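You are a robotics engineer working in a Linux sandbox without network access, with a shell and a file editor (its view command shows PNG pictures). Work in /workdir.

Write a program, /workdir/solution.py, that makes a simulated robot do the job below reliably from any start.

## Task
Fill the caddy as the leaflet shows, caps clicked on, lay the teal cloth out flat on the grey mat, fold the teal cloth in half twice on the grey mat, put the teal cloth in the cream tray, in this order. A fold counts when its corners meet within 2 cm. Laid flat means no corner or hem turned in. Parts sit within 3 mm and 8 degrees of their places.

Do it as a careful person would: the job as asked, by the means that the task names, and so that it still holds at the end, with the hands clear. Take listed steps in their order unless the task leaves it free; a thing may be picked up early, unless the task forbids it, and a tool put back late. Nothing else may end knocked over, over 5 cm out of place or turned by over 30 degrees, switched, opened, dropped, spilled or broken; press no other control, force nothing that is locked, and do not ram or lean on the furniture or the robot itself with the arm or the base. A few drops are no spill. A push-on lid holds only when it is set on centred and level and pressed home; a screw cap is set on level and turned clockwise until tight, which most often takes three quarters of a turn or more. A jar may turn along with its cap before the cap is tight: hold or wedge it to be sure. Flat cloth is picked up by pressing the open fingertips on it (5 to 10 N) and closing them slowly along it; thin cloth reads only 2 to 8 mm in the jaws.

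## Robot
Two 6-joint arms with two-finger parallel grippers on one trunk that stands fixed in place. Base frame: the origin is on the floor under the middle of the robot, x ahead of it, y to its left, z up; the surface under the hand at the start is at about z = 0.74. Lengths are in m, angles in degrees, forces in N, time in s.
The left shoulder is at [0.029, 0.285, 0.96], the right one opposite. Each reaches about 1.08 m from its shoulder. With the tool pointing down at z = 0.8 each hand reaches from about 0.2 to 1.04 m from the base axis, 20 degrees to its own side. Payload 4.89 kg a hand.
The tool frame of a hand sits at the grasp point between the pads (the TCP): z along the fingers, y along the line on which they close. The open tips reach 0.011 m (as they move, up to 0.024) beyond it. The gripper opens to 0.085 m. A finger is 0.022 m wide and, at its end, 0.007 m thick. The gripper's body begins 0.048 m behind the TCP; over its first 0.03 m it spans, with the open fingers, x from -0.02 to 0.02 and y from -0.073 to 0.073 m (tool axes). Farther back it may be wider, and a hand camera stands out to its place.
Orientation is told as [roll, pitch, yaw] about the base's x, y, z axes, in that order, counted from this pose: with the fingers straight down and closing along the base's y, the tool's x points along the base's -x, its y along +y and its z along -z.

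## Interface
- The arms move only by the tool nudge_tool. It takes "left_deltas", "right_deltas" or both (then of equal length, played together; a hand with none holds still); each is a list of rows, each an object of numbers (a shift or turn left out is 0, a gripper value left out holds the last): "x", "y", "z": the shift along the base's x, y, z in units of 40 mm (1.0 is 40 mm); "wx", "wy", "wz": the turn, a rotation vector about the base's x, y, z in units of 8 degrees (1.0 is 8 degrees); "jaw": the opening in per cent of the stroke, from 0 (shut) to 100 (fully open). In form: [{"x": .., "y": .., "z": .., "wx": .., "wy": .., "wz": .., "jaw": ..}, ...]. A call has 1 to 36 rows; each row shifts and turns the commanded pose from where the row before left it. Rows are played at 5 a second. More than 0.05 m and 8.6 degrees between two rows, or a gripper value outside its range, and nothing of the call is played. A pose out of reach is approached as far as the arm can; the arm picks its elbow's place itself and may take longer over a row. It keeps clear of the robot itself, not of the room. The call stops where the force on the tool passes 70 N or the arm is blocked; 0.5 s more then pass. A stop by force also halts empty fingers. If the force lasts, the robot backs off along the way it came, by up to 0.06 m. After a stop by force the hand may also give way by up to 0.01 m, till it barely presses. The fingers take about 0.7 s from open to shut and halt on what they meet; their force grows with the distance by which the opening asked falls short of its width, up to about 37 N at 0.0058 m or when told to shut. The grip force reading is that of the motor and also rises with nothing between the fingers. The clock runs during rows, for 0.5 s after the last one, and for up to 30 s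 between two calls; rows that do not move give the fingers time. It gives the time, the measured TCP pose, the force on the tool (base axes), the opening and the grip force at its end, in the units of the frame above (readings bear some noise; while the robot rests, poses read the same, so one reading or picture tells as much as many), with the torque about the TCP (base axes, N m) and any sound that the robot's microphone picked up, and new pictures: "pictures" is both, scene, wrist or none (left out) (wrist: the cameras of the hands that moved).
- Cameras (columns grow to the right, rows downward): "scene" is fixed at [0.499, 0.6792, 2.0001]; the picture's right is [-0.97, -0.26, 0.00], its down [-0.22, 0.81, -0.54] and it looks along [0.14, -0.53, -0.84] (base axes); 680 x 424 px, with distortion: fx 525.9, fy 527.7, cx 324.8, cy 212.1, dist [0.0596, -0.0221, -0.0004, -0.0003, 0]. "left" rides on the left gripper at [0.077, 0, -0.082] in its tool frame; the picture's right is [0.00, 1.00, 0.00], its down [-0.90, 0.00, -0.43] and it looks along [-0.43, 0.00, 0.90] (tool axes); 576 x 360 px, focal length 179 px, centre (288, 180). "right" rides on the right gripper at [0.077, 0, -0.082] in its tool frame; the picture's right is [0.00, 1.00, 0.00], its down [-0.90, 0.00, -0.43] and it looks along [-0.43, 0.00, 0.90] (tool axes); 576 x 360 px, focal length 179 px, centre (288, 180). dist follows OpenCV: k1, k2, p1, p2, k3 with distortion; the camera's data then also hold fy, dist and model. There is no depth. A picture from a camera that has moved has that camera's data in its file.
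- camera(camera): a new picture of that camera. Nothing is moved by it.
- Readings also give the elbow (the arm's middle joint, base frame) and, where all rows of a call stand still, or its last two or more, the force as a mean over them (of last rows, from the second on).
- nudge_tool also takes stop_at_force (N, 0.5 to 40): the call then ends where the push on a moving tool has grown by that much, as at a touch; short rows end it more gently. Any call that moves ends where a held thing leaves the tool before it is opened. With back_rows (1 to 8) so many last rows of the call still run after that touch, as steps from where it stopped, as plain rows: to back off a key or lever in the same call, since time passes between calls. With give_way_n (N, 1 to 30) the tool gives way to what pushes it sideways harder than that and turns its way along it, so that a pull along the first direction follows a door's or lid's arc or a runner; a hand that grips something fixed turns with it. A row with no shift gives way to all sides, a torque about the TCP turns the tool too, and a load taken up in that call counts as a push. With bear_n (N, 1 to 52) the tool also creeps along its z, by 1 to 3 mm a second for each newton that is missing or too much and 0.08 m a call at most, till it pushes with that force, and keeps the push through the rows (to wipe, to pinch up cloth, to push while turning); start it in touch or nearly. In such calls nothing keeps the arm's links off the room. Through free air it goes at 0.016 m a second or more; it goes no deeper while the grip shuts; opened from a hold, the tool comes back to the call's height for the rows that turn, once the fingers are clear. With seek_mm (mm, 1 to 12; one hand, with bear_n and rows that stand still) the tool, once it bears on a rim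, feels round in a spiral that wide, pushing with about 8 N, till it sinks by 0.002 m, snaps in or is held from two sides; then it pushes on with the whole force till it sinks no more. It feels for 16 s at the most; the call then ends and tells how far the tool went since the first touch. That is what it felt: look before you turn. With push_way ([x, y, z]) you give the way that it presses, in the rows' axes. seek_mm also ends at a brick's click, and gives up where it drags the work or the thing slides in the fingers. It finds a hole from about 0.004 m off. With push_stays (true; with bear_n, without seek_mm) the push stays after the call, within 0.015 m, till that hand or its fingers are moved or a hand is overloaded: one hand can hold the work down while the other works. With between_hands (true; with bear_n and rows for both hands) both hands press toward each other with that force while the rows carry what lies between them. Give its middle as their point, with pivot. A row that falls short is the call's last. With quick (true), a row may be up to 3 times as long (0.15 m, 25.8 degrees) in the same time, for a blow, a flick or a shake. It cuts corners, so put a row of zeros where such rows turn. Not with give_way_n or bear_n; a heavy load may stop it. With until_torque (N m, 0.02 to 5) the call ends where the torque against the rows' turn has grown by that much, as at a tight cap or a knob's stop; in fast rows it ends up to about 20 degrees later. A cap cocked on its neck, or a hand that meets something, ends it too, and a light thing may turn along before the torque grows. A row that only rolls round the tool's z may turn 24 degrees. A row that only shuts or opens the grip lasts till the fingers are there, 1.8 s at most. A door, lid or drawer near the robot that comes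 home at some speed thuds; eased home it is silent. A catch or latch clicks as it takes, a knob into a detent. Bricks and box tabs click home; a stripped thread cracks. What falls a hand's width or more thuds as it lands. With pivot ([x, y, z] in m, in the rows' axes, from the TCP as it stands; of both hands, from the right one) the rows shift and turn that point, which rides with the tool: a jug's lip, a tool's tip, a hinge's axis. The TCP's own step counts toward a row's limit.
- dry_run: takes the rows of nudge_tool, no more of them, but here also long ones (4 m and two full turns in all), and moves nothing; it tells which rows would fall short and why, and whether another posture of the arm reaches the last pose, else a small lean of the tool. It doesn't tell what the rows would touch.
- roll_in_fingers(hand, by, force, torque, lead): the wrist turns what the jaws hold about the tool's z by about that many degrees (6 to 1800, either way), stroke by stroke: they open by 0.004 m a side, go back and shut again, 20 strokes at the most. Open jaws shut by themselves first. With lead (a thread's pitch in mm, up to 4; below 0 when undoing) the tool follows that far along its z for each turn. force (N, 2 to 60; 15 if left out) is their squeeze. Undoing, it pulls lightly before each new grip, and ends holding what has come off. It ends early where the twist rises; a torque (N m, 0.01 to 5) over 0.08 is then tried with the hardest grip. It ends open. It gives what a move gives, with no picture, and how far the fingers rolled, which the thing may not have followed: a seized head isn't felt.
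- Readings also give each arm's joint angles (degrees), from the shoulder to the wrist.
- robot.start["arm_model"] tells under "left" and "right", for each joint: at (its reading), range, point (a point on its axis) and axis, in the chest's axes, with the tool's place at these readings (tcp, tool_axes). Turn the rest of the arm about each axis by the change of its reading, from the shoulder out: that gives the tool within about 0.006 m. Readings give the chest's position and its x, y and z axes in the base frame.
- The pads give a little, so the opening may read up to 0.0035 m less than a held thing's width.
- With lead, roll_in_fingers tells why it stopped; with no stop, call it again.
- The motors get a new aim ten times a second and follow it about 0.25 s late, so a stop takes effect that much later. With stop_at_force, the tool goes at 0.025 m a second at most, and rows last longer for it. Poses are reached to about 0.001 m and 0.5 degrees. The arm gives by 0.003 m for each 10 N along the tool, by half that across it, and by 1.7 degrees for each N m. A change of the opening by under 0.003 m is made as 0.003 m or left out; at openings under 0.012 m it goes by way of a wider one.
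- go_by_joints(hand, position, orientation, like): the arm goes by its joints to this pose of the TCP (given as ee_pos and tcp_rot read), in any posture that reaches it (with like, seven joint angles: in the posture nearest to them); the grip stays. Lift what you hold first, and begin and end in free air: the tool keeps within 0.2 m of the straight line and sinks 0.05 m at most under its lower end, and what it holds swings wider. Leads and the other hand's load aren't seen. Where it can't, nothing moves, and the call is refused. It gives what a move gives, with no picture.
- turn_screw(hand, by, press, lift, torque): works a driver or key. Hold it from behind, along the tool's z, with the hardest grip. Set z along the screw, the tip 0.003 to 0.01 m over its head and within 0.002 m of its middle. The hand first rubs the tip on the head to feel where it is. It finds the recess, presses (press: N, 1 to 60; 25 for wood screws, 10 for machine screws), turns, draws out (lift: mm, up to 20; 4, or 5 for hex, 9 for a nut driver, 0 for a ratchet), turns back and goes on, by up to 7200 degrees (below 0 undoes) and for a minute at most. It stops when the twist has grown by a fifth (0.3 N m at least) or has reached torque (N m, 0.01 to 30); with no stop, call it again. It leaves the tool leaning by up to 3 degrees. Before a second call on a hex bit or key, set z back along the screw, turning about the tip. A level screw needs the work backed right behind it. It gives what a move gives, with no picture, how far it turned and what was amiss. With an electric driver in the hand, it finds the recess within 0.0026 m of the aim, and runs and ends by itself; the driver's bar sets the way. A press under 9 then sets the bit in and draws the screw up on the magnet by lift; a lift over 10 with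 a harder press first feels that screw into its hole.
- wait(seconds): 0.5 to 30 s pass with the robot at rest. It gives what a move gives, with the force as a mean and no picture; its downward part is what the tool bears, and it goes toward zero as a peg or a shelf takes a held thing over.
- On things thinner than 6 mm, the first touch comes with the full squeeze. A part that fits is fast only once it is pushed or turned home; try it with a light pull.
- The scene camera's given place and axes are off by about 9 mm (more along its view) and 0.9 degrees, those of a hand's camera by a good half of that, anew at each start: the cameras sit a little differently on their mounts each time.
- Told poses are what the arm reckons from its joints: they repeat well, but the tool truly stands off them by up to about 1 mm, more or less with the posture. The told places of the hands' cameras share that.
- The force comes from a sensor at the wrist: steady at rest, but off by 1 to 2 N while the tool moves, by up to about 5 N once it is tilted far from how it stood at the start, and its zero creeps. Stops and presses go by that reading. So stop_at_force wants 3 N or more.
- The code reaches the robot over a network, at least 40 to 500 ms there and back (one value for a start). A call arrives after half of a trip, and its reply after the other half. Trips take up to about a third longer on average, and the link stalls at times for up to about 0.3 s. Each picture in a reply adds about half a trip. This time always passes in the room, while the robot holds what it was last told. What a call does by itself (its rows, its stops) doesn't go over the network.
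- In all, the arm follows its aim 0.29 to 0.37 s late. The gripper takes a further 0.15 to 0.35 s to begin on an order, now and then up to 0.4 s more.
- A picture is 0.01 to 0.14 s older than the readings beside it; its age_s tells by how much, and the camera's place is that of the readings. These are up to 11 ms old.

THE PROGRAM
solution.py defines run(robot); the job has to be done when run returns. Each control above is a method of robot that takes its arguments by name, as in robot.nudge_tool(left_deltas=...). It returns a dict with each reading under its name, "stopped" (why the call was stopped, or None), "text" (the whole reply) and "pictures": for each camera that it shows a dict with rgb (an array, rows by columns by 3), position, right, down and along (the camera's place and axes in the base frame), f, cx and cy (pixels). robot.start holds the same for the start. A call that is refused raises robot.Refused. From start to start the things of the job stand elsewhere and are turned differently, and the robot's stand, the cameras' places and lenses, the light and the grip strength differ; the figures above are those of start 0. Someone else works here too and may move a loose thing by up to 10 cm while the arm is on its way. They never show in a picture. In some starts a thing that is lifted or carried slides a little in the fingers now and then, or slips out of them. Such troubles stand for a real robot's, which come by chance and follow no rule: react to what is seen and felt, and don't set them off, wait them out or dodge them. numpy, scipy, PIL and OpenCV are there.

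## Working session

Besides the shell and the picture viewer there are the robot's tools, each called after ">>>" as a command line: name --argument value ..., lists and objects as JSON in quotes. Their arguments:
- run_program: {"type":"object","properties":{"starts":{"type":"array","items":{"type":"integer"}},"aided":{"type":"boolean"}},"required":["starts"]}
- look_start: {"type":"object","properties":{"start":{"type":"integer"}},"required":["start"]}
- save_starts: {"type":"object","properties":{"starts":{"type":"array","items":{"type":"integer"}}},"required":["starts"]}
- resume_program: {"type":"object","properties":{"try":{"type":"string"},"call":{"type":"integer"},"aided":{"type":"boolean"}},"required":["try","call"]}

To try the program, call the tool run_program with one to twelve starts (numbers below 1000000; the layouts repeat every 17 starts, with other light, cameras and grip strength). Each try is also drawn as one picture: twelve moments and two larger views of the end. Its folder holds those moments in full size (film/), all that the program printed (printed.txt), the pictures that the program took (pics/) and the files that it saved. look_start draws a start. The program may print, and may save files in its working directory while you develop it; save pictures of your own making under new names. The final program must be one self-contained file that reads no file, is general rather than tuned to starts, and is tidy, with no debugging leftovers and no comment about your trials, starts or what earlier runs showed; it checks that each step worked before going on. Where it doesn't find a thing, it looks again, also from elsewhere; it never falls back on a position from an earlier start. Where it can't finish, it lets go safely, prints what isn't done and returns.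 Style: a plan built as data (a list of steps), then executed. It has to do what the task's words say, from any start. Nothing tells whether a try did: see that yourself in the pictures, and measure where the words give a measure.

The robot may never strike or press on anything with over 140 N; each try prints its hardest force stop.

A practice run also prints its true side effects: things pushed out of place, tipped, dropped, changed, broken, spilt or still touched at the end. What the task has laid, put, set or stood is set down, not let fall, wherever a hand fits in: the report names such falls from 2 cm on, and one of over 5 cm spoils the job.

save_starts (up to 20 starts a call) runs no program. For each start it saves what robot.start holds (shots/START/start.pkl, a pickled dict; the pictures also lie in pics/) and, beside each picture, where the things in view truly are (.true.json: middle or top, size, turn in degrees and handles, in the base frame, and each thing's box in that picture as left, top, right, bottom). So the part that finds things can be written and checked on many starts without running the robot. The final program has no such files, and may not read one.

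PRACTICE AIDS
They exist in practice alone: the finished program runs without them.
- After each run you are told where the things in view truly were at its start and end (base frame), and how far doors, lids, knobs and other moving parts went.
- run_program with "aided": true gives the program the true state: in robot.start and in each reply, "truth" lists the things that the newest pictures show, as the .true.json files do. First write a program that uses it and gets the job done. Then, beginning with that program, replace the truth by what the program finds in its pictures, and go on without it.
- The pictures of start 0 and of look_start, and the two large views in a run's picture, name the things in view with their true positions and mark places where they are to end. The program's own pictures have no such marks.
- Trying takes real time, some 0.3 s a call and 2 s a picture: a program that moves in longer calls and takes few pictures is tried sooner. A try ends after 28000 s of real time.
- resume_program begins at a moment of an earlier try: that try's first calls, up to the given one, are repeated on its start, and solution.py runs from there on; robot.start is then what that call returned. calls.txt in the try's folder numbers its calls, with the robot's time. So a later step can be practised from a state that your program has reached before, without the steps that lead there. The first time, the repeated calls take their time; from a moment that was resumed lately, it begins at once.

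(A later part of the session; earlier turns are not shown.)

```bash
cd /workdir && cat dev/i_spread.py dev/g_cloth.py
```

```text
# ---------------------------------------------------------------- spreading the cloth

LANE = -0.09
FLAT_AHEAD = -0.02
ALONG_HEM, OFF_HEM = 0.042, 0.022
DIAGONAL = CLOTH_SIDE * 2 ** 0.5


def take_tip(place, hand, tip, along, yaw=0.0, clear=0.008):
    """Pinches the cloth a little way in from a point of its outline: at a corner, on the hem that runs most this way."""
    hem, other_hem = sorted(tip.hems, key=lambda h: -h @ along)
    for more, force in ((0.0, 8), (0.008, 10), (0.014, 12)):
        if 70 < tip.angle < 125:
            xy, way = tip.xy + (ALONG_HEM + more / 2) * hem + OFF_HEM * other_hem, hem
        else:
            xy, way = tip.xy + (0.045 + more / 2) * tip.inward, tip.inward
        usual = closing_along(way, yaw - 20 * SIDE[hand])
        turned = next((y for y in (usual, wrap(usual + 180), 0.0) if clear_of_caddy(place, xy, y)), -90.0)
        if pinch(place, {hand: (xy, down(turned))}, 0.048 + more, clear, force):
            return
    raise Lost("the cloth can't be pinched up")


def put_down(place, hand):
    rig = place.rig
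    rig.shift(0.025, **{hand: tips_over(place, hand, tips_of(rig, hand), 0.012, down(rig.yaw(hand)))})
    release(place, hand)


def trail(place, hand):
    """Lets the cloth hang from the hand and drags it down along the mat: its lowest corner comes to lie last."""
    rig, side, other = place.rig, SIDE[hand], OTHER[hand]
    axes = down(rig.yaw(hand))

    def over(left, height):
        return {hand: tips_over(place, hand, place.spot(LANE, 0.03 + left * side), height, axes)}

    place.fly(**{other: aside(place, other)})
    here = tips_of(rig, hand)
    carry(place, {hand: tips_over(place, hand, here, max(here[2], 0.2), axes)}, over(-0.1, 0.42), still=2)
    carry(place, over(-0.14, 0.37), over(0.17, 0.08), over(0.22, 0.07), step=0.03)
    return look_at_cloth(place, other, place.spot(LANE, -0.06 * side), 0.91)


def take_diagonal(place, hand):
    """From one hold anywhere, goes from corner to corner till the hands hold two opposite ones. Gives their distance."""
    rig = place.rig
    for count in range(8):
        outline, other = trail(place, hand), OTHER[hand]
        tip = outline.end(-SIDE[hand] * heading(place.mat.yaw + 90))
        length = dist(at(tip.xy, 0), tips_of(rig, hand))
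        note('trail', round(length, 3), round(tip.angle), held(place))  #DEV
        show('trail', outline, [tip.xy], place.spot(LANE, 0.03))  #DEV
        if length < 0.275:
            put_down(place, hand)
            place.fly(**{hand: aside(place, hand)})
        take_tip(place, other, tip, (-1) ** count * heading(place.mat.yaw))
        if length >= 0.275:
            width = stretch(place, {each: down(rig.yaw(each)) for each in HANDS}, 0.25, DIAGONAL - 0.045)
            if width > 0.28:
                return width
            release(place, hand, gap=0.06)
        hand = other
    raise Lost("the cloth doesn't hang out to its length")


def stretch(place, axes, height, most):
    """Lifts the cloth with both hands and draws them apart till it is taut. Gives the width at which it just is."""
    rig, middle = place.rig, place.spot(-0.03, 0.0)
    left, right = (tips_of(rig, hand)[:2] for hand in HANDS)
    width = max(0.17, min(dist(left, right), most) - 0.03)
    askew, stations = wrap(bearing(left - right) - 90 - place.mat.yaw), []
    for share in np.linspace(0, 1, 2 + int(abs(askew) / 25)):
        angle = (1 - share) * askew
        tools = {hand: turn(share * rig.twist(down(rig.yaw(hand)), axes[hand])) @ down(rig.yaw(hand)) for hand in HANDS}
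        stations.append(abreast(place, (1 - share) * (left + right) / 2 + share * middle, place.mat.yaw + angle,
                                np.interp(abs(angle), [30, 60], [width, max(width, dist(left, right))]),
                                np.interp(share, [0, 1], [0.14 - 0.06 * (abs(askew) > 45), height]), tools))
    carry(place, *stations, step=0.03, still=2)

    def pull():
        return (rig.force("right") - rig.force("left"))[:2] @ heading(place.mat.yaw + 90) / 2

    slack = pull()
    while width < most:
        width += 0.012
        carry(place, abreast(place, middle, place.mat.yaw, width, height, axes), still=3)
        if pull() - slack > 0.9:
            break
    note('stretch', round(width, 3), round(pull() - slack, 1), round(slack, 1), held(place))  #DEV
    return width - 0.008 - 0.004 * (pull() - slack)


def drag_down(place, axes, width, way):
    """Lays what hangs from both hands by drawing it toward the robot as they sink; way lists (ahead, height)."""
    carry(place, *(abreast(place, place.spot(ahead, 0.0), place.mat.yaw, width, height, axes) for ahead, height in way),
          step=0.025)


def take_neighbours(place, width):
    """From two opposite corners, lays a triangle and moves the right hand to its point."""
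    rig = place.rig
    axes = {hand: down(rig.yaw(hand)) for hand in HANDS}
    drag_down(place, axes, width, ((0.09, 0.24), (0.09, 0.21), (-0.1, 0.05), (-0.15, 0.014)))
    release(place, "right")
    outline = look_at_cloth(place, "right", place.spot(-0.03, -0.03))
    tip = outline.end(heading(place.mat.yaw))
    show('triangle', outline, [tip.xy], place.spot(-.02, 0))  #DEV
    take_tip(place, "right", tip, -heading(place.mat.yaw + 90), yaw=65)


def whole_hems(place, outline):
    """Pairs of grips near two corners that a whole hem joins, for both hands to reach; the best first."""
    corners, found = [tip for tip in outline.corners() if 65 < tip.angle < 115], []
    for left in corners:
        for right in corners:
            way, length = unit(left.xy - right.xy), dist(left.xy, right.xy)
            askew = abs(wrap(bearing(way) - place.mat.yaw - 90))
            if not (CLOTH_SIDE - 0.03 < length < CLOTH_SIDE + 0.015 and askew < 100):
                continue
            grips, bent = {}, np.abs(outline.depth(np.linspace(left.xy, right.xy, 30))).max()
            for hand, tip in zip(HANDS, (left, right)):
                hem, other_hem = sorted(tip.hems, key=lambda h: -SIDE[hand] * h @ way)
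                xy = tip.xy + ALONG_HEM * hem + OFF_HEM * other_hem
                yaw = closing_along(hem, np.clip(bearing(way) - 90 - 90 * SIDE[hand], -70, 70))
                grips[hand], tool = (xy, down(yaw)), tips_over(place, hand, xy, 0.0, down(yaw)).axes
                if not (tool[2, 2] < -0.85 and abs(tool[2, 1]) < 0.05 and place.table.covers(tip.xy, -0.005)
                        and clear_of_caddy(place, xy, yaw)):
                    bent = np.inf
            if bent < 0.025:
                flaws = abs(left.angle - 90) + abs(right.angle - 90) + 1000 * (bent + abs(length - CLOTH_SIDE))
                flap_ahead = (outline.centre - left.xy) @ across(way) > 0
                found.append((flaws + askew / 9 + 15 * flap_ahead, grips))
    return [grips for _, grips in sorted(found, key=lambda f: f[0])]


def pinch_both(place, grips, gap):
    for more in (0.0, 0.008, 0.016):
        holding = pinch(place, grips, gap + more, force=PINCH_FORCE + 250 * more)
        grips = {hand: grip for hand, grip in grips.items() if hand not in holding}
        if not grips:
            return
    raise Lost("the cloth can't be pinched up")


def far_hem_grips(place, outline):
    """Places inside the hem that lies farthest ahead, to draw the cloth by, and the length of that hem."""
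    left, right = (outline.end(heading(place.mat.yaw + 45 * SIDE[hand]), 0.008).xy for hand in HANDS)
    way, length = unit(left - right), dist(left, right)
    middle = outline.edge((left + right) / 2 + 0.05 * across(way), -across(way)) + 0.04 * across(way)
    middle = max((middle, (left + right) / 2 + 0.04 * across(way)), key=lambda xy: xy @ across(way))
    half = max(length / 2 - 0.05, 0.088)
    return {hand: (middle + SIDE[hand] * half * way, down(closing_along(way))) for hand in HANDS}, length


def draw_onto_mat(place, grips, hem_length):
    """With both hands pressing on the cloth, slides it square onto the mat and draws its far hem straight."""
    rig = place.rig
    slack = CLOTH_SIDE - hem_length
    width = dist(grips["left"][0], grips["right"][0]) + (slack if 0 < slack < 0.04 else 0.0)
    goal = {hand: tips_over(place, hand, place.spot(FLAT_AHEAD + CLOTH_SIDE / 2 - 0.04, SIDE[hand] * width / 2), 0.0,
                            down(place.mat.yaw), rig.gap(hand)) for hand in HANDS}
    for _ in range(3):
        if rig.move(0.01, 1, dict(bear_n=9, push_way=DOWNWARD), **goal) or not rig.felt_leave():
            break
    rise(place, HANDS, 0.04)


def lay_over_edge(place):
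    """Lays the cloth down with its held hem just beyond the table's edge, where that falls straight by its own weight,
    and slides it back onto the mat. False if too little of it lay on the table: the left hand then still holds it."""
    rig, edge = place.rig, place.table.low[0]
    askew = wrap(bearing(tips_of(rig, "left") - tips_of(rig, "right")) - place.mat.yaw - 90)
    axes = {hand: down(rig.yaw(hand) - askew) for hand in HANDS}
    width = stretch(place, axes, 0.31, CLOTH_SIDE - 0.03)
    drag_down(place, axes, width, ((edge + 0.29, 0.3), (edge + 0.29, 0.26), (edge + 0.07, 0.045), (edge - 0.03, 0.012)))
    rig.set_gap(right=0.04)
    rise(place, ["right"], 0.06)
    outline = look_at_cloth(place, "right", place.spot(edge + 0.09, -0.05), 0.95)
    grips, hem_length = far_hem_grips(place, outline)
    depth = min((xy - place.spot(edge, 0.0)) @ heading(place.mat.yaw) for xy, _ in grips.values())
    note('edge', round(depth, 3), round(hem_length, 3))  #DEV
    show('edge', outline, [g[0] for g in grips.values()], place.spot(-.06, 0))  #DEV
    if depth < 0.1 or hem_length < 0.17 or outline.depth([xy for xy, _ in grips.values()]).min() < 0.005:
        carry(place, {"left": tips_over(place, "left", tips_of(rig, "left"), 0.06, axes["left"])})
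        return False
    press_on(place, {"right": grips["right"]}, 0.07, 6, push_stays=True)
    rig.set_gap(left=0.04)
    rise(place, ["left"], 0.06)
    press_on(place, {"left": grips["left"]}, 0.07, 6)
    draw_onto_mat(place, grips, hem_length)
    return True


def tauten(place, quad):
    """Presses on two opposite corners and draws them apart by as much as they lack; then the other two."""
    rig = place.rig
    for ahead in (1, -1):
        ends = {hand: quad.point(ahead * SIDE[hand], SIDE[hand]) for hand in HANDS}
        way, slack = unit(ends["left"] - ends["right"]), DIAGONAL - dist(*ends.values())
        grips = {hand: (xy - SIDE[hand] * 0.06 * way, down(closing_along(across(way)))) for hand, xy in ends.items()}
        press_on(place, grips, 0.05, 8)
        out = at(way * np.clip(slack / 2 + 0.003, 0.003, 0.02), 0.0)
        rig.move(0.003, 2, dict(bear_n=8, push_way=DOWNWARD),
                 **{hand: Pose(rig.position(hand) + SIDE[hand] * out) for hand in HANDS})
        note('taut', round(slack, 3), [rig.force(h) for h in HANDS])  #DEV
        rise(place, HANDS, 0.04)


def lay_out(place, outline, setbacks):
    """Picks the cloth up as it lies and lays it out anew; after each setback in a row, by another hold."""
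    hems = whole_hems(place, outline) if outline.area > 0.6 * CLOTH_SIDE ** 2 else []
    if setbacks < len(hems):
        grips = hems[setbacks]
        show('hem', outline, [g[0] for g in grips.values()], place.spot(-.02, 0)); note('hem', [bearing(g[1][:, 1]) - 90 for g in grips.values()])  #DEV
        pinch_both(place, grips, 0.048)
    else:
        hand = "left" if (outline.centre - place.mat.centre) @ heading(place.mat.yaw + 90) > -0.03 else "right"
        place.fly(**{OTHER[hand]: aside(place, OTHER[hand])})
        if outline.area < 0.5 * CLOTH_SIDE ** 2:
            outline = look_at_cloth(place, hand, outline.centre)
        tip = outline.end(heading(place.mat.yaw + (30 + 70 * ((setbacks - len(hems)) % 3)) * SIDE[hand]))
        show('heap', outline, [tip.xy])  #DEV
        take_tip(place, hand, tip, -heading(place.mat.yaw), clear=0.012)
        take_neighbours(place, take_diagonal(place, hand))
    for _ in range(3):
        if lay_over_edge(place):
            return
        take_neighbours(place, take_diagonal(place, "left"))
    raise Lost("the cloth doesn't hang open")


def let_cloth_go(place):
    """Sets down on the mat whatever the hands still hold of the cloth."""
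    rig = place.rig
    holding = [hand for hand in HANDS if EMPTY_GAP < rig.gap(hand) < 0.012]
    for hand in HANDS:
        if hand not in holding:
            place.fly(**{hand: aside(place, hand)})
    if holding:
        for height in (0.2, 0.02):
            rig.shift(0.03, **{hand: tips_over(place, hand, place.spot(-0.03, 0.18 * SIDE[hand] * (len(holding) - 1) / 2),
                                               height, down(rig.yaw(hand))) for hand in holding})
        release(place, *holding)


def lay_flat(place):
    """Lays the cloth out, and again from a better hold, till all its four hems show straight and at full length."""
    tautened, laid, setbacks = False, 0, 0
    for _ in range(24):
        outline = overview(place)
        quad = Quad(outline, place.mat.yaw)
        note('quad', quad.sides, round(quad.ragged, 4), quad.lacks, round(quad.skew, 1), round(quad.yaw), quad.centre - place.mat.centre)  #DEV
        show('laid', outline, quad.corners, place.spot(-.02, 0))  #DEV
        short, lenience = CLOTH_SIDE - quad.sides.min(), 0.001 * np.clip(laid - 1, 0, 4)
        if (tautened and max(short, quad.ragged + 0.001, quad.lacks.max() - 0.001) < 0.009 + lenience
                and on_mat(place, outline.points, 0.003)):
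            return
        try:
            if not tautened and outline.area > 0.97 * CLOTH_SIDE ** 2 and short < 0.016 and on_mat(place, outline.points, 0.02):
                note('TAUTEN')  #DEV
                tautened = True
                tauten(place, quad)
            else:
                tautened = False
                lay_out(place, outline, setbacks)
                laid, setbacks = laid + 1, 0
        except Lost as trouble:
            note('LOST', trouble)  #DEV
            setbacks += 1
            let_cloth_go(place)
    raise Failed("the cloth doesn't come to lie flat")


# ---------------------------------------------------------------- seeing the cloth

CLOTH_SIDE = 0.295
CLOTH_Z = MAT_Z + 0.001
Tip = namedtuple("Tip", "xy inward angle hems")


class Outline:
    """The cloth's silhouette on the table, as a closed line of evenly spaced points."""
    STEP = 0.002

    def __init__(self, grid, mask):
        self.grid, self.mask = grid, mask
        self.area = mask.sum() * grid.cell ** 2
        self.centre = grid.xy[mask].mean(0)
        line = max(cv2.findContours(mask.astype(np.uint8), cv2.RETR_EXTERNAL, cv2.CHAIN_APPROX_NONE)[0], key=len)
        line = ndimage.gaussian_filter1d(grid.low + line[:, 0, ::-1] * grid.cell, 1.0, axis=0, mode="wrap")
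        if cv2.contourArea(line.astype(np.float32), oriented=True) < 0:
            line = line[::-1]
        way = np.r_[0, np.cumsum(np.linalg.norm(np.diff(line, axis=0), axis=1))]
        self.points = np.column_stack([np.interp(np.arange(0, way[-1], self.STEP), way, line[:, k]) for k in (0, 1)])

    def along(self, index, length):
        return self.points[(index + int(round(length / self.STEP))) % len(self.points)]

    def tip(self, index, length=0.03):
        xy = self.points[index]
        hems = [unit(self.along(index, s * length) - self.along(index, s * 0.004)) for s in (1, -1)]
        angle = (bearing(hems[1]) - bearing(hems[0])) % 360
        return Tip(xy, heading(bearing(hems[0]) + angle / 2), angle, hems)

    def end(self, way, slack=0.02):
        """The sharpest point among those that lie farthest this way."""
        reach = self.points @ way
        near = np.flatnonzero(reach > reach.max() - slack)
        return self.tip(min(near, key=lambda k: self.tip(k, 0.016).angle - 1500 * reach[k]))

    def corners(self):
        """The points at which the outline turns by about a right angle."""
        angles = np.array([self.tip(k, 0.024).angle for k in range(len(self.points))])
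        sharpest = angles == ndimage.minimum_filter1d(angles, 25, mode="wrap")
        return [self.tip(k, 0.05) for k in np.flatnonzero(sharpest & (angles < 125))]

    def depth(self, xy):
        """How far these points lie inside the outline; below zero, outside."""
        xy = np.atleast_2d(xy)
        away = np.linalg.norm(xy[:, None] - self.points, axis=-1).min(1)
        return np.where(self.grid.read(self.mask, xy) > 0.5, away, -away)

    def edge(self, start, way):
        """Where a ray from inside leaves the cloth."""
        ray = start + np.arange(0, 0.3, 0.0002)[:, None] * way
        return ray[np.argmax(self.grid.read(self.mask, ray) < 0.5)]

    def yaw(self, about=0.0):
        return about + wrap(cv2.minAreaRect((self.points * 1000).astype(np.float32))[2] - about, 90)


class Quad:
    """Four straight hems fitted to an outline. Its own axes u (ahead) and v (left) run from -1 to 1."""
    SIGNS = ((1, 1), (-1, 1), (-1, -1), (1, -1))

    def __init__(self, outline, about=0.0):
        axes = frame(outline.yaw(about))
        ends = [np.argmax(outline.points @ (axes @ signs)) for signs in self.SIGNS]
        lines = []
        for first, last in zip(ends, np.roll(ends, -1)):
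            hem = np.roll(outline.points, -first, 0)[:max((last - first) % len(outline.points), 8)]
            hem = hem[len(hem) // 8:len(hem) - len(hem) // 8]
            line = cv2.fitLine((hem * 1000).astype(np.float32), cv2.DIST_HUBER, 1.5, 0.01, 0.01).ravel().astype(float)
            lines.append((across(line[:2]), across(line[:2]) @ line[2:] / 1000))
        self.corners = np.array([np.linalg.lstsq([a[0], b[0]], [a[1], b[1]], rcond=None)[0]
                                 for a, b in zip(lines[-1:] + lines, lines)])
        self.centre = self.corners.mean(0)
        self.length = (dist(self.point(1, 1), self.point(-1, 1)) + dist(self.point(1, -1), self.point(-1, -1))) / 2
        self.width = (dist(self.point(1, 1), self.point(1, -1)) + dist(self.point(-1, 1), self.point(-1, -1))) / 2
        self.sides = np.linalg.norm(self.corners - np.roll(self.corners, -1, 0), axis=1)
        self.yaw = bearing(self.point(1, 0) - self.point(-1, 0))
        self.skew = abs(wrap(bearing(self.point(0, 1) - self.point(0, -1)) - self.yaw - 90))
        border = np.vstack([np.linspace(a, b, 40)[7:-7] for a, b in zip(self.corners, np.roll(self.corners, -1, 0))])
        self.ragged = np.abs(outline.depth(border)).max()
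        self.lacks = -outline.depth(self.corners)

    def point(self, u, v):
        return sum((1 + u * su) * (1 + v * sv) / 4 * corner for (su, sv), corner in zip(self.SIGNS, self.corners))


def see_cloth(views, grid):
    """The outline of the largest teal patch, or None."""
    mask = (overhead(views, grid, "teal", CLOTH_Z, 12) > 0.5).astype(np.uint8)
    mask = cv2.morphologyEx(cv2.morphologyEx(mask, cv2.MORPH_OPEN, disc(1.5)), cv2.MORPH_CLOSE, disc(0.003 / grid.cell))
    labels, _ = ndimage.label(mask)
    mask = labels == 1 + np.argmax(np.bincount(labels.ravel(), minlength=2)[1:])
    if mask.sum() * grid.cell ** 2 < 0.001:
        return None
    hidden = ~np.any([view.sees(grid.pixels(view, CLOTH_Z)) for view in views], 0)
    hull = cv2.fillConvexPoly(np.zeros(mask.shape, np.uint8), cv2.convexHull(cv2.findNonZero(mask.astype(np.uint8))), 1)
    outline = Outline(grid, ndimage.binary_fill_holes(mask | (hull & cv2.dilate(hidden.astype(np.uint8), disc(3)) > 0)))
    outline.views = views  #DEV
    return outline


def around(xy, reach=0.3):
    return Grid(xy - reach, xy + reach, 0.001)


def show(name, outline, marks=(), middle=None, reach=0.23):  #DEV
    middle = outline.centre if middle is None else middle  #DEV
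    grid = Grid(middle - reach, middle + reach, reach / 200)  #DEV
    total, count = 0, 0  #DEV
    for view in outline.views:  #DEV
        pixels = grid.pixels(view, CLOTH_Z); w = view.sees(pixels)[..., None] + 1e-6 * view.sample(pixels, np.ones_like(view.clear))[..., None]; w = w / np.linalg.norm(lifted(grid.xy, CLOTH_Z) - view.origin, axis=-1)[..., None] ** 12  #DEV
        total, count = total + view.sample(pixels) * w, count + w  #DEV
    image = np.clip(total / (count + 1e-9), 0, 255).astype(np.uint8)[:400, :400][::-1, ::-1, ::-1].copy()  #DEV
    dot = lambda xy: tuple(399 - int(v) for v in np.round(grid.index(xy))[::-1])  #DEV
    for p in outline.points[::3]: cv2.circle(image, dot(p), 0, (0, 255, 255))  #DEV
    for p in marks: cv2.circle(image, dot(p), 3, (0, 0, 255), -1)  #DEV
    t = getattr(globals().get('SPY'), 'truth', {}).get('teal cloth')  #DEV
    for k, p in enumerate(t['own_corners'] if t else []):  #DEV
        cv2.circle(image, dot(p[:2]), 4, (255, 0, 255), 1); cv2.putText(image, str(k), dot(np.array(p[:2]) + [0, .008]), 0, .4, (255, 0, 255))  #DEV
    if t:  #DEV
        c = np.array(t['own_corners']); d = [int(1000 * dist(c[i], c[j])) for i, j in ((0, 1), (1, 2), (2, 3), (3, 0), (0, 2), (1, 3))]  #DEV
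        cv2.putText(image, f"{t['lies_open']} {d}", (2, 394), 0, .5, (255, 255, 0), 1)  #DEV
        note('TRUE', name, round(outline.area, 4), t['lies_open'], d, np.round((c[:, 2] - MAT_Z) * 1000).astype(int), t['top_z'])  #DEV
    keep(name, image)  #DEV
```

```bash
cd /workdir && cat dev/c_rig.py dev/e_room.py dev/x_util.py dev/x_all.py dev/devlog.py
```

```text
# ---------------------------------------------------------------- moving the arms

Pose = namedtuple("Pose", "position axes gap", defaults=(None, None))
ROW_SHIFT, ROW_TURN, MOST_ROWS = 0.04, 8.0, 36


class Rig:
    """The robot, driven by absolute poses."""

    def __init__(self, robot):
        self.robot = robot
        self.reply = robot.start
        self.snaps = 0
        self.cameras = {name: Camera() for name in HANDS + ("scene",)}
        self.models = {hand: ArmModel(robot.start["arm_model"][hand], robot.start["chest position"],
                                      robot.start["chest axes"]) for hand in HANDS}

    def position(self, hand):
        return np.array(self.reply[hand + "_ee_pos"], float)

    def axes(self, hand):
        return Rotation.from_euler("xyz", self.reply[hand + "_tcp_rot"], degrees=True).as_matrix() @ FINGERS_DOWN

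    def gap(self, hand):
        return self.reply[hand + "_finger_gap"]

    def force(self, hand):
        return np.array(self.reply.get(hand + "_mean force", self.reply[hand + "_contact_force"]), float)

    def reaches(self, hand, position, axes):
        model = self.models[hand]
        return model.solve(np.asarray(position), axes, model.zero) is not None

    def leaning(self, hand, positions, axes, level=False):
        """The axes, leant away from the shoulder no more than it takes to reach all the positions.

        With level, both finger tips stay equally high."""
        positions = np.atleast_2d(positions)
        hinge = at(-across(unit(positions.mean(0)[:2] - self.models[hand].points[0, :2])), 0)
        if level:
            hinge = axes[:, 1] * np.sign(hinge @ axes[:, 1])
        for degrees in range(0, 56, 5):
            leant = turn(hinge * degrees) @ axes
            if all(self.reaches(hand, p, leant) for p in positions):
                return leant
        return self.leaning(hand, positions, axes) if level else leant

    def yaw(self, hand):
        return wrap(bearing(self.axes(hand)[:, 1]) - 90)

    def rows(self, paths, step, still):
        """Rows that take each hand through its poses; the hands pass their n-th poses together."""
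        now = {hand: Pose(self.position(hand), self.axes(hand), self.gap(hand)) for hand in paths}
        rows = {hand: [] for hand in paths}
        for k in range(max(map(len, paths.values()))):
            legs = {}
            for hand, path in paths.items():
                goal, here = path[min(k, len(path) - 1)], now[hand]
                now[hand] = Pose(*(old if new is None else new for old, new in zip(here, goal)))
                legs[hand] = (now[hand].position - here.position, self.twist(here.axes, now[hand].axes), goal.gap)
            count = max(1, *(int(np.ceil(max(np.linalg.norm(shift) / step, np.linalg.norm(twist) / ROW_TURN) - 1e-6))
                             for shift, twist, _ in legs.values()))
            for hand, (shift, twist, gap) in legs.items():
                row = dict(zip(("x", "y", "z", "wx", "wy", "wz"),
                               (np.r_[shift / ROW_SHIFT, twist / ROW_TURN] / count).tolist()))
                if gap is not None:
                    row["jaw"] = float(np.clip(100 * gap / STROKE, 0, 100))
                rows[hand] += [dict(row) for _ in range(count)]
        return {hand: rows[hand] + [{} for _ in range(still)] for hand in paths}

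    @staticmethod
    def twist(start, goal):
        """The turn between two tool attitudes that doesn't pass the end of the wrist's range."""
        vector = rotvec(goal @ start.T)
        change = bearing(-goal[:, 0]) - bearing(-start[:, 0])
        if abs(change) > 170 and change * vector[2] < 0 and np.linalg.norm(vector) > 90:
            return vector - 360 * unit(vector)
        return vector

    def play(self, rows, **options):
        count = len(next(iter(rows.values())))
        for first in range(0, count, MOST_ROWS):
            part = {hand + "_deltas": own[first:first + MOST_ROWS] for hand, own in rows.items()}
            self.reply = self.robot.nudge_tool(**part, **options)
            self.snaps += any(sound in str(self.reply.get("heard")) for sound in ("snap", "click"))
            if self.reply["stopped"] or "out of reach" in self.reply["text"]:
                return False
        return True

    def move(self, step=ROW_SHIFT, still=0, options=None, **paths):
        """Moves hands through poses (one or a list each); False if the robot stopped on the way."""
        paths = {hand: [path] if isinstance(path, Pose) else path for hand, path in paths.items()}
        return self.play(self.rows(paths, step, still), **(options or {}))

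    def go(self, hand, *poses, step=ROW_SHIFT, still=0, **options):
        return self.move(step, still, options, **{hand: list(poses)})

    def felt_leave(self):
        return "left the tool" in (self.reply["stopped"] or "")

    def shift(self, step=ROW_SHIFT, still=0, **poses):
        """Moves hands to one pose each, also past a stop for something that left the fingers."""
        for _ in range(4):
            arrived = self.move(step, still, **poses)
            if arrived or not self.felt_leave():
                return arrived
        return False

    def set_gap(self, **gaps):
        rows = {hand: [{"jaw": float(np.clip(100 * gap / STROKE, 0, 100))}] for hand, gap in gaps.items()}
        if not self.play(rows):
            self.play(rows)

    def view(self, name, picture):
        return View(picture, self.cameras[name], self.gap(name) if name in HANDS else None)

    def look(self, name):
        return self.view(name, self.robot.camera(camera=name)["pictures"][name])


# ---------------------------------------------------------------- the workplace

TRAVEL_Z = 0.93


class Workplace:
    """The robot and what it knows of the table."""

    def __init__(self, robot):
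        self.rig = Rig(robot)
        self.mat = self.table = self.caddy = self.tray = None
        self.standing = {}
        self.placed = {}

    def spot(self, ahead, left):
        """A point of the table, counted from the middle of the mat."""
        return self.mat.centre + frame(self.mat.yaw) @ [ahead, left]

    def grid(self, cell):
        corners = np.array([self.spot(x, y) for x in (self.table.low[0], self.table.high[0])
                            for y in (self.table.low[1], self.table.high[1])])
        return Grid(corners.min(0), corners.max(0), cell)

    def hover(self, hand, xy, z, yaw=0.0, gap=STROKE, lean=(0.0, 0.0)):
        return Pose(at(xy, z), self.rig.leaning(hand, at(xy, z), down(yaw, lean)), gap)

    def travel(self, hand, pose, height=TRAVEL_Z):
        """The way to a pose over everything that stands on the table."""
        here, goal = self.rig.position(hand), pose.position
        if dist(here[:2], goal[:2]) < 0.01:
            return [pose]
        way = []
        if here[2] < height - 0.01:
            way.append(Pose(at(here, height), self.rig.leaning(hand, at(here, height), self.rig.axes(hand))))
        if goal[2] < height - 0.01:
            way.append(Pose(at(goal, height), self.rig.leaning(hand, at(goal, height), pose.axes), pose.gap))
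        return way + [pose]

    def fly(self, height=TRAVEL_Z, still=0, **poses):
        for _ in range(3):
            paths = {hand: self.travel(hand, pose, height) for hand, pose in poses.items()}
            if self.rig.move(still=still, **paths) or not self.rig.felt_leave():
                return

    def look_from(self, hand, pose, height=TRAVEL_Z):
        self.fly(height, 1, **{hand: pose})
        return self.rig.look(hand)

    def parked(self, hand, gap=STROKE):
        return self.hover(hand, self.spot(-0.17, 0.38 * SIDE[hand]), 1.0, gap=gap)


def get_bearings(place):
    """Finds the mat and the table, and learns on the mat's edges how the hand cameras sit."""
    rig = place.rig
    views = [rig.view(name, picture) for name, picture in rig.robot.start["pictures"].items()]
    for ahead in (0.45, 0.6, 0.7):
        place.mat = find_mat(views)
        if place.mat:
            break
        rig.move(still=1, **{hand: place.hover(hand, (ahead, 0.25 * SIDE[hand]), 1.1) for hand in HANDS})
        views = [rig.look(name) for name in rig.cameras]
    if not place.mat:
        raise Failed("the grey mat is not to be seen")

    views, mats = {hand: [] for hand in HANDS}, {}
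    for shift in (0.0, 0.03, -0.04):
        for ahead, out, z, yaw, lean in ((-0.04, 0.17, 1.0, 0, 0), (-0.04, 0.17, 0.94, 75, 0), (0.0, 0.17, 0.89, 0, -20),
                                         (-0.04, 0.17, 0.94, -75, 0), (-0.1, 0.3, 0.98, 0, -10)):
            rig.move(still=2, **{hand: place.hover(hand, place.spot(ahead + shift, out * SIDE[hand]), z, yaw * SIDE[hand],
                                                   lean=(lean, 0)) for hand in HANDS})
            for hand in HANDS:
                views[hand].append(rig.look(hand))
        place.mat = find_mat(views["left"] + views["right"]) or place.mat
        mats = {hand: calibrate(rig.cameras[hand], views[hand], place.mat) for hand in HANDS}
        if all(mats.values()):
            place.mat = Square(*np.array([np.mean(values, 0) for values in zip(*mats.values())], object))
            place.table = find_table(views["left"] + views["right"], place.mat)
            note(place.mat, place.table[1:], [rig.cameras[h].mount for h in HANDS])  #DEV
            return
    raise Failed("the hand cameras can't be lined up on the mat")


def truth(): return np.array(SPY.truth['teal cloth']['own_corners'])
def held(place):
    if 'teal cloth' not in SPY.truth: return None
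    c=truth()-MAT_Z*UP; out={}
    for h in HANDS:
        if place.rig.gap(h)<.01:
            d=np.linalg.norm(c-tips_of(place.rig,h),axis=1); out[h[0]]=(int(d.argmin()),int(d.min()*1000))
    return out
def handpics(place,name):
    ims=[np.clip(place.rig.look(h).raw[90:290,188:388,::-1],0,255).astype(np.uint8) for h in HANDS]
    keep(name,np.vstack([cv2.resize(i,(400,400))[100:300] for i in ims]))
def scenepic(place,name,z=.8,xy=None):
    v=place.rig.look('scene'); u,w=v.project(at(place.spot(0,0) if xy is None else xy,z)).astype(int)
    keep(name,cv2.resize(np.clip(v.raw[max(w-100,0):w+100,max(u-100,0):u+100,::-1],0,255).astype(np.uint8),(400,400),interpolation=cv2.INTER_CUBIC))
def crop(place,h,name,label=''):
    im=cv2.resize(np.clip(place.rig.look(h).raw[100:280,198:378,::-1],0,255).astype(np.uint8),(400,400),interpolation=cv2.INTER_CUBIC)
    cv2.putText(im,label,(2,394),0,.7,(255,255,0),2); keep(name,im)
def status(place,name):
    o=overview(place); show(name,o,[],place.spot(-.02,0)); return o
def plough(place,h,edge,out,gap,lean0,lean1,fixed,force=8,outside=.004,about=0,tilt=0):
    """outer finger's pad starts `outside` beyond the edge; fixed=1: inner finger stays, 0: symmetric"""
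    rig=place.rig; yaw=closing_along(out,about)
    def pose(g,lean):
        ax=turn(at(out,0)*tilt)@down(yaw,-lean*out); s=np.sign(ax[:2,1]@out)
        pad=edge+(outside-(gap-g)*(1+fixed)/2)*out
        tip=at(pad,MAT_Z)+.007*np.sin(np.radians(lean))*UP+.011*abs(ax[2,0])*UP
        return Pose(tip-s*ax[:,1]*g/2-tip_reach(g)*ax[:,2],ax,g)
    p=pose(gap,lean0)
    place.fly(LOW_TRAVEL_Z,**{h:p._replace(position=p.position+.035*UP)})
    rig.shift(.015,1,**{h:p._replace(position=p.position+.006*UP)})
    rig.play({h:[{}]*5},bear_n=force,push_way=DOWNWARD)
    dz=rig.position(h)[2]-p.position[2]; note('press',round(dz*1000,1),rig.force(h),rig.reply[h+'_moment'])
    path=[pose(g,l) for g,l in zip(np.linspace(gap,0,11)[1:],np.linspace(lean0,lean1,11)[1:])]
    path=[q._replace(position=at(q.position,rig.position(h)[2]+q.position[2]-p.position[2])) for q in path]
    rig.go(h,*path,still=2,bear_n=force,push_way=DOWNWARD)
    rig.shift(.008,2,**{h:Pose(rig.position(h)+.016*UP,gap=0.0)})
    return rig.gap(h)
def errors(angle):
    c=truth(); loc=(c[:,:2]-c[:,:2].mean(0))@frame(angle)
    note('ERR',[(int(round(1000*a)),int(round(1000*b)),round(1000*(z-MAT_Z),1)) for (a,b),z in zip(loc,c[:,2])])
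def hang(place,name):
    place.rig.look('scene'); c=truth()-MAT_Z*UP; hs=[h for h in HANDS if place.rig.gap(h)<.012]
    note('hang',name,np.round(1000*(tips_of(place.rig,hs[0])[2]-c[:,2])).astype(int) if hs else None,[int(1000*dist(c[i],c[j])) for i,j in ((0,1),(1,2),(2,3),(3,0),(0,2),(1,3))])
class TimeUp(Exception): pass
def limit(place,seconds):
    fly=place.fly
    def capped(*a,**k):
        if place.rig.reply['time']>seconds: raise TimeUp()
        return fly(*a,**k)
    place.fly=capped

def true_thing(thing):
    n={'putty pot':'cleaning putty pot'}.get(thing.name,thing.name.replace(' cap',' bottle cap'))
    return SPY.truth.get(n)
def off(thing,xy):
    t=true_thing(thing)
    return None if t is None or xy is None else np.round((np.array(xy[:2])-t['centre'][:2])*1000,1)
def true_of(thing):
    t=true_thing(thing); return t and (t['centre'],t['tilt'],t['foot_top_z'][0])
def inhand(rig,thing):
    t=true_thing(thing); return t and (np.round(rig.axes(WORKER).T@(np.array(t['centre'])-rig.position(WORKER))*1000,1),t['tilt'])
def run(robot):
    global CLOTHLOG; CLOTHLOG=False
    place=Workplace(robot); rig=place.rig
    get_bearings(place)
    try:
        measure_caddy(place)
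        for f,t in [(set_in_socket,t) for t in BOTTLES.values()]+[(put_cap_on,c) for c in CAPS]+[(set_in_socket,t) for t in TOOLS]:
            try: f(place,t)
            except Failed as e: note('FAILED',e); print(e)
        check_caddy(place)
    except Exception: note('CRASH',_tb.format_exc()); print('caddy crash')
    note('DONE caddy',rig.reply['time'])
    limit(place,rig.reply['time']+800)
    for again in range(2):
        try:
            for step in (lay_flat,fold_once,fold_again,put_in_tray):
                step(place); note('DONE',step.__name__,rig.reply['time'])
            break
        except Lost as e: note('END',repr(e)); print(e); let_cloth_go(place)
        except (TimeUp,Failed) as e: note('END',repr(e)); print(repr(e)); break

import pickle as _pickle, time as _time, traceback as _tb, builtins as _bi, sys as _sys
class _Spy:
    def __init__(s, robot):
        s._r=robot; s.start=robot.start; s.Refused=robot.Refused; s.n=0; s.f=open('log.pkl','wb'); s.t=open('log.txt','w'); s.truth={}
        s._put(('start',{},robot.start))
    def _put(s,e):
        name,k,r=e; r=dict(r)
        for t in r.get('truth',[]): s.truth[t['name']+('_top' if 'top' in t else '')]=t
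        if r.get('pictures'):
            r['pictures']={c:{**{a:b for a,b in p.items() if a!='rgb'},'png':cv2.imencode('.png',np.asarray(p['rgb']))[1]} for c,p in r['pictures'].items()}
        _pickle.dump((name,k,r),s.f); s.f.flush()
    def note(s,*a):
        with np.printoptions(precision=4,suppress=True): _bi.print('#',s.n,*a,file=s.t,flush=True)
    def __getattr__(s,name):
        fn=getattr(s._r,name)
        def call(**k):
            r=fn(**k); s.n+=1; s._put((name,k,r))
            who=_sys._getframe(1); names=[]
            while who and len(names)<7: names.append(who.f_code.co_name); who=who.f_back
            names=[n for n in names if n not in('play','move','go','look','run','_run','<module>','<listcomp>','<genexpr>')][:2]
            line=f"{s.n} {r.get('time','')} {name[:5]} {'<'.join(names)} {k.get('camera','')}"
            for h in('left','right'):
                if h+'_deltas' in k or (name=='wait'): line+=f" {h[0].upper()} {r[h+'_ee_pos']} {r[h+'_tcp_rot']} F{r.get(h+'_mean force',r[h+'_contact_force'])} g{r[h+'_finger_gap']} {r[h+'_grasp_force']}"
            known=('time','left_','right_','chest','left joints','right joints','taken')
            line+=' '+' | '.join(l.replace('the force on the tool changed by as much as was asked; the commanded pose now lies on the row','TOUCH@').split('@')[0][:150] for l in r['text'].split('\n') if not l.startswith(known+('stops so far','hardest')))
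            c=[t for t in r.get('truth',[]) if t['name']=='teal cloth']
            if c and CLOTHLOG: line+=f"\n      cloth {c[0]['own_corners']} {c[0]['lies_open']} {c[0]['top_z']}"
            _bi.print(line,file=s.t,flush=True)
            return r
        return call
CLOTHLOG=True
SPY=None
def note(*a):
    if SPY: SPY.note(*a)
    else: _bi.print(*a)
def keep(name,img):
    if SPY: cv2.imwrite(f'{SPY.n:04d}_{name}.png',img)
_run=run
def run(robot):
    global SPY
    SPY=_Spy(robot); t=_time.time()
    try: _run(SPY)
    except Exception: note(_tb.format_exc()); _bi.print('CRASH',_tb.format_exc()[-400:])
    _bi.print('real',round(_time.time()-t))
def resume(robot, folder):
    import os
    L=[]
    with open('/workdir/runs/'+folder+'/log.pkl','rb') as f:
        while len(L)<60:
            try: e=_pickle.load(f)
            except Exception: break
            for p in (e[2].get('pictures') or {}).values():
                if 'png' in p: p['rgb']=cv2.imdecode(p.pop('png'),1)
            L.append(e)
    class Fake:
        start=L[0][2]; n=0
        def __getattr__(s,name):
            def call(**k):
                s.n+=1; return L[s.n][2]
            return call
    place=Workplace(Fake()); get_bearings(place)
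    place.rig.robot=robot; place.rig.reply=robot.wait(seconds=0.5)
    return place
def cloth_truth(place,name='scene'):
    place.rig.look(name); t=SPY.truth['teal cloth']; return np.array(t['own_corners'])
```

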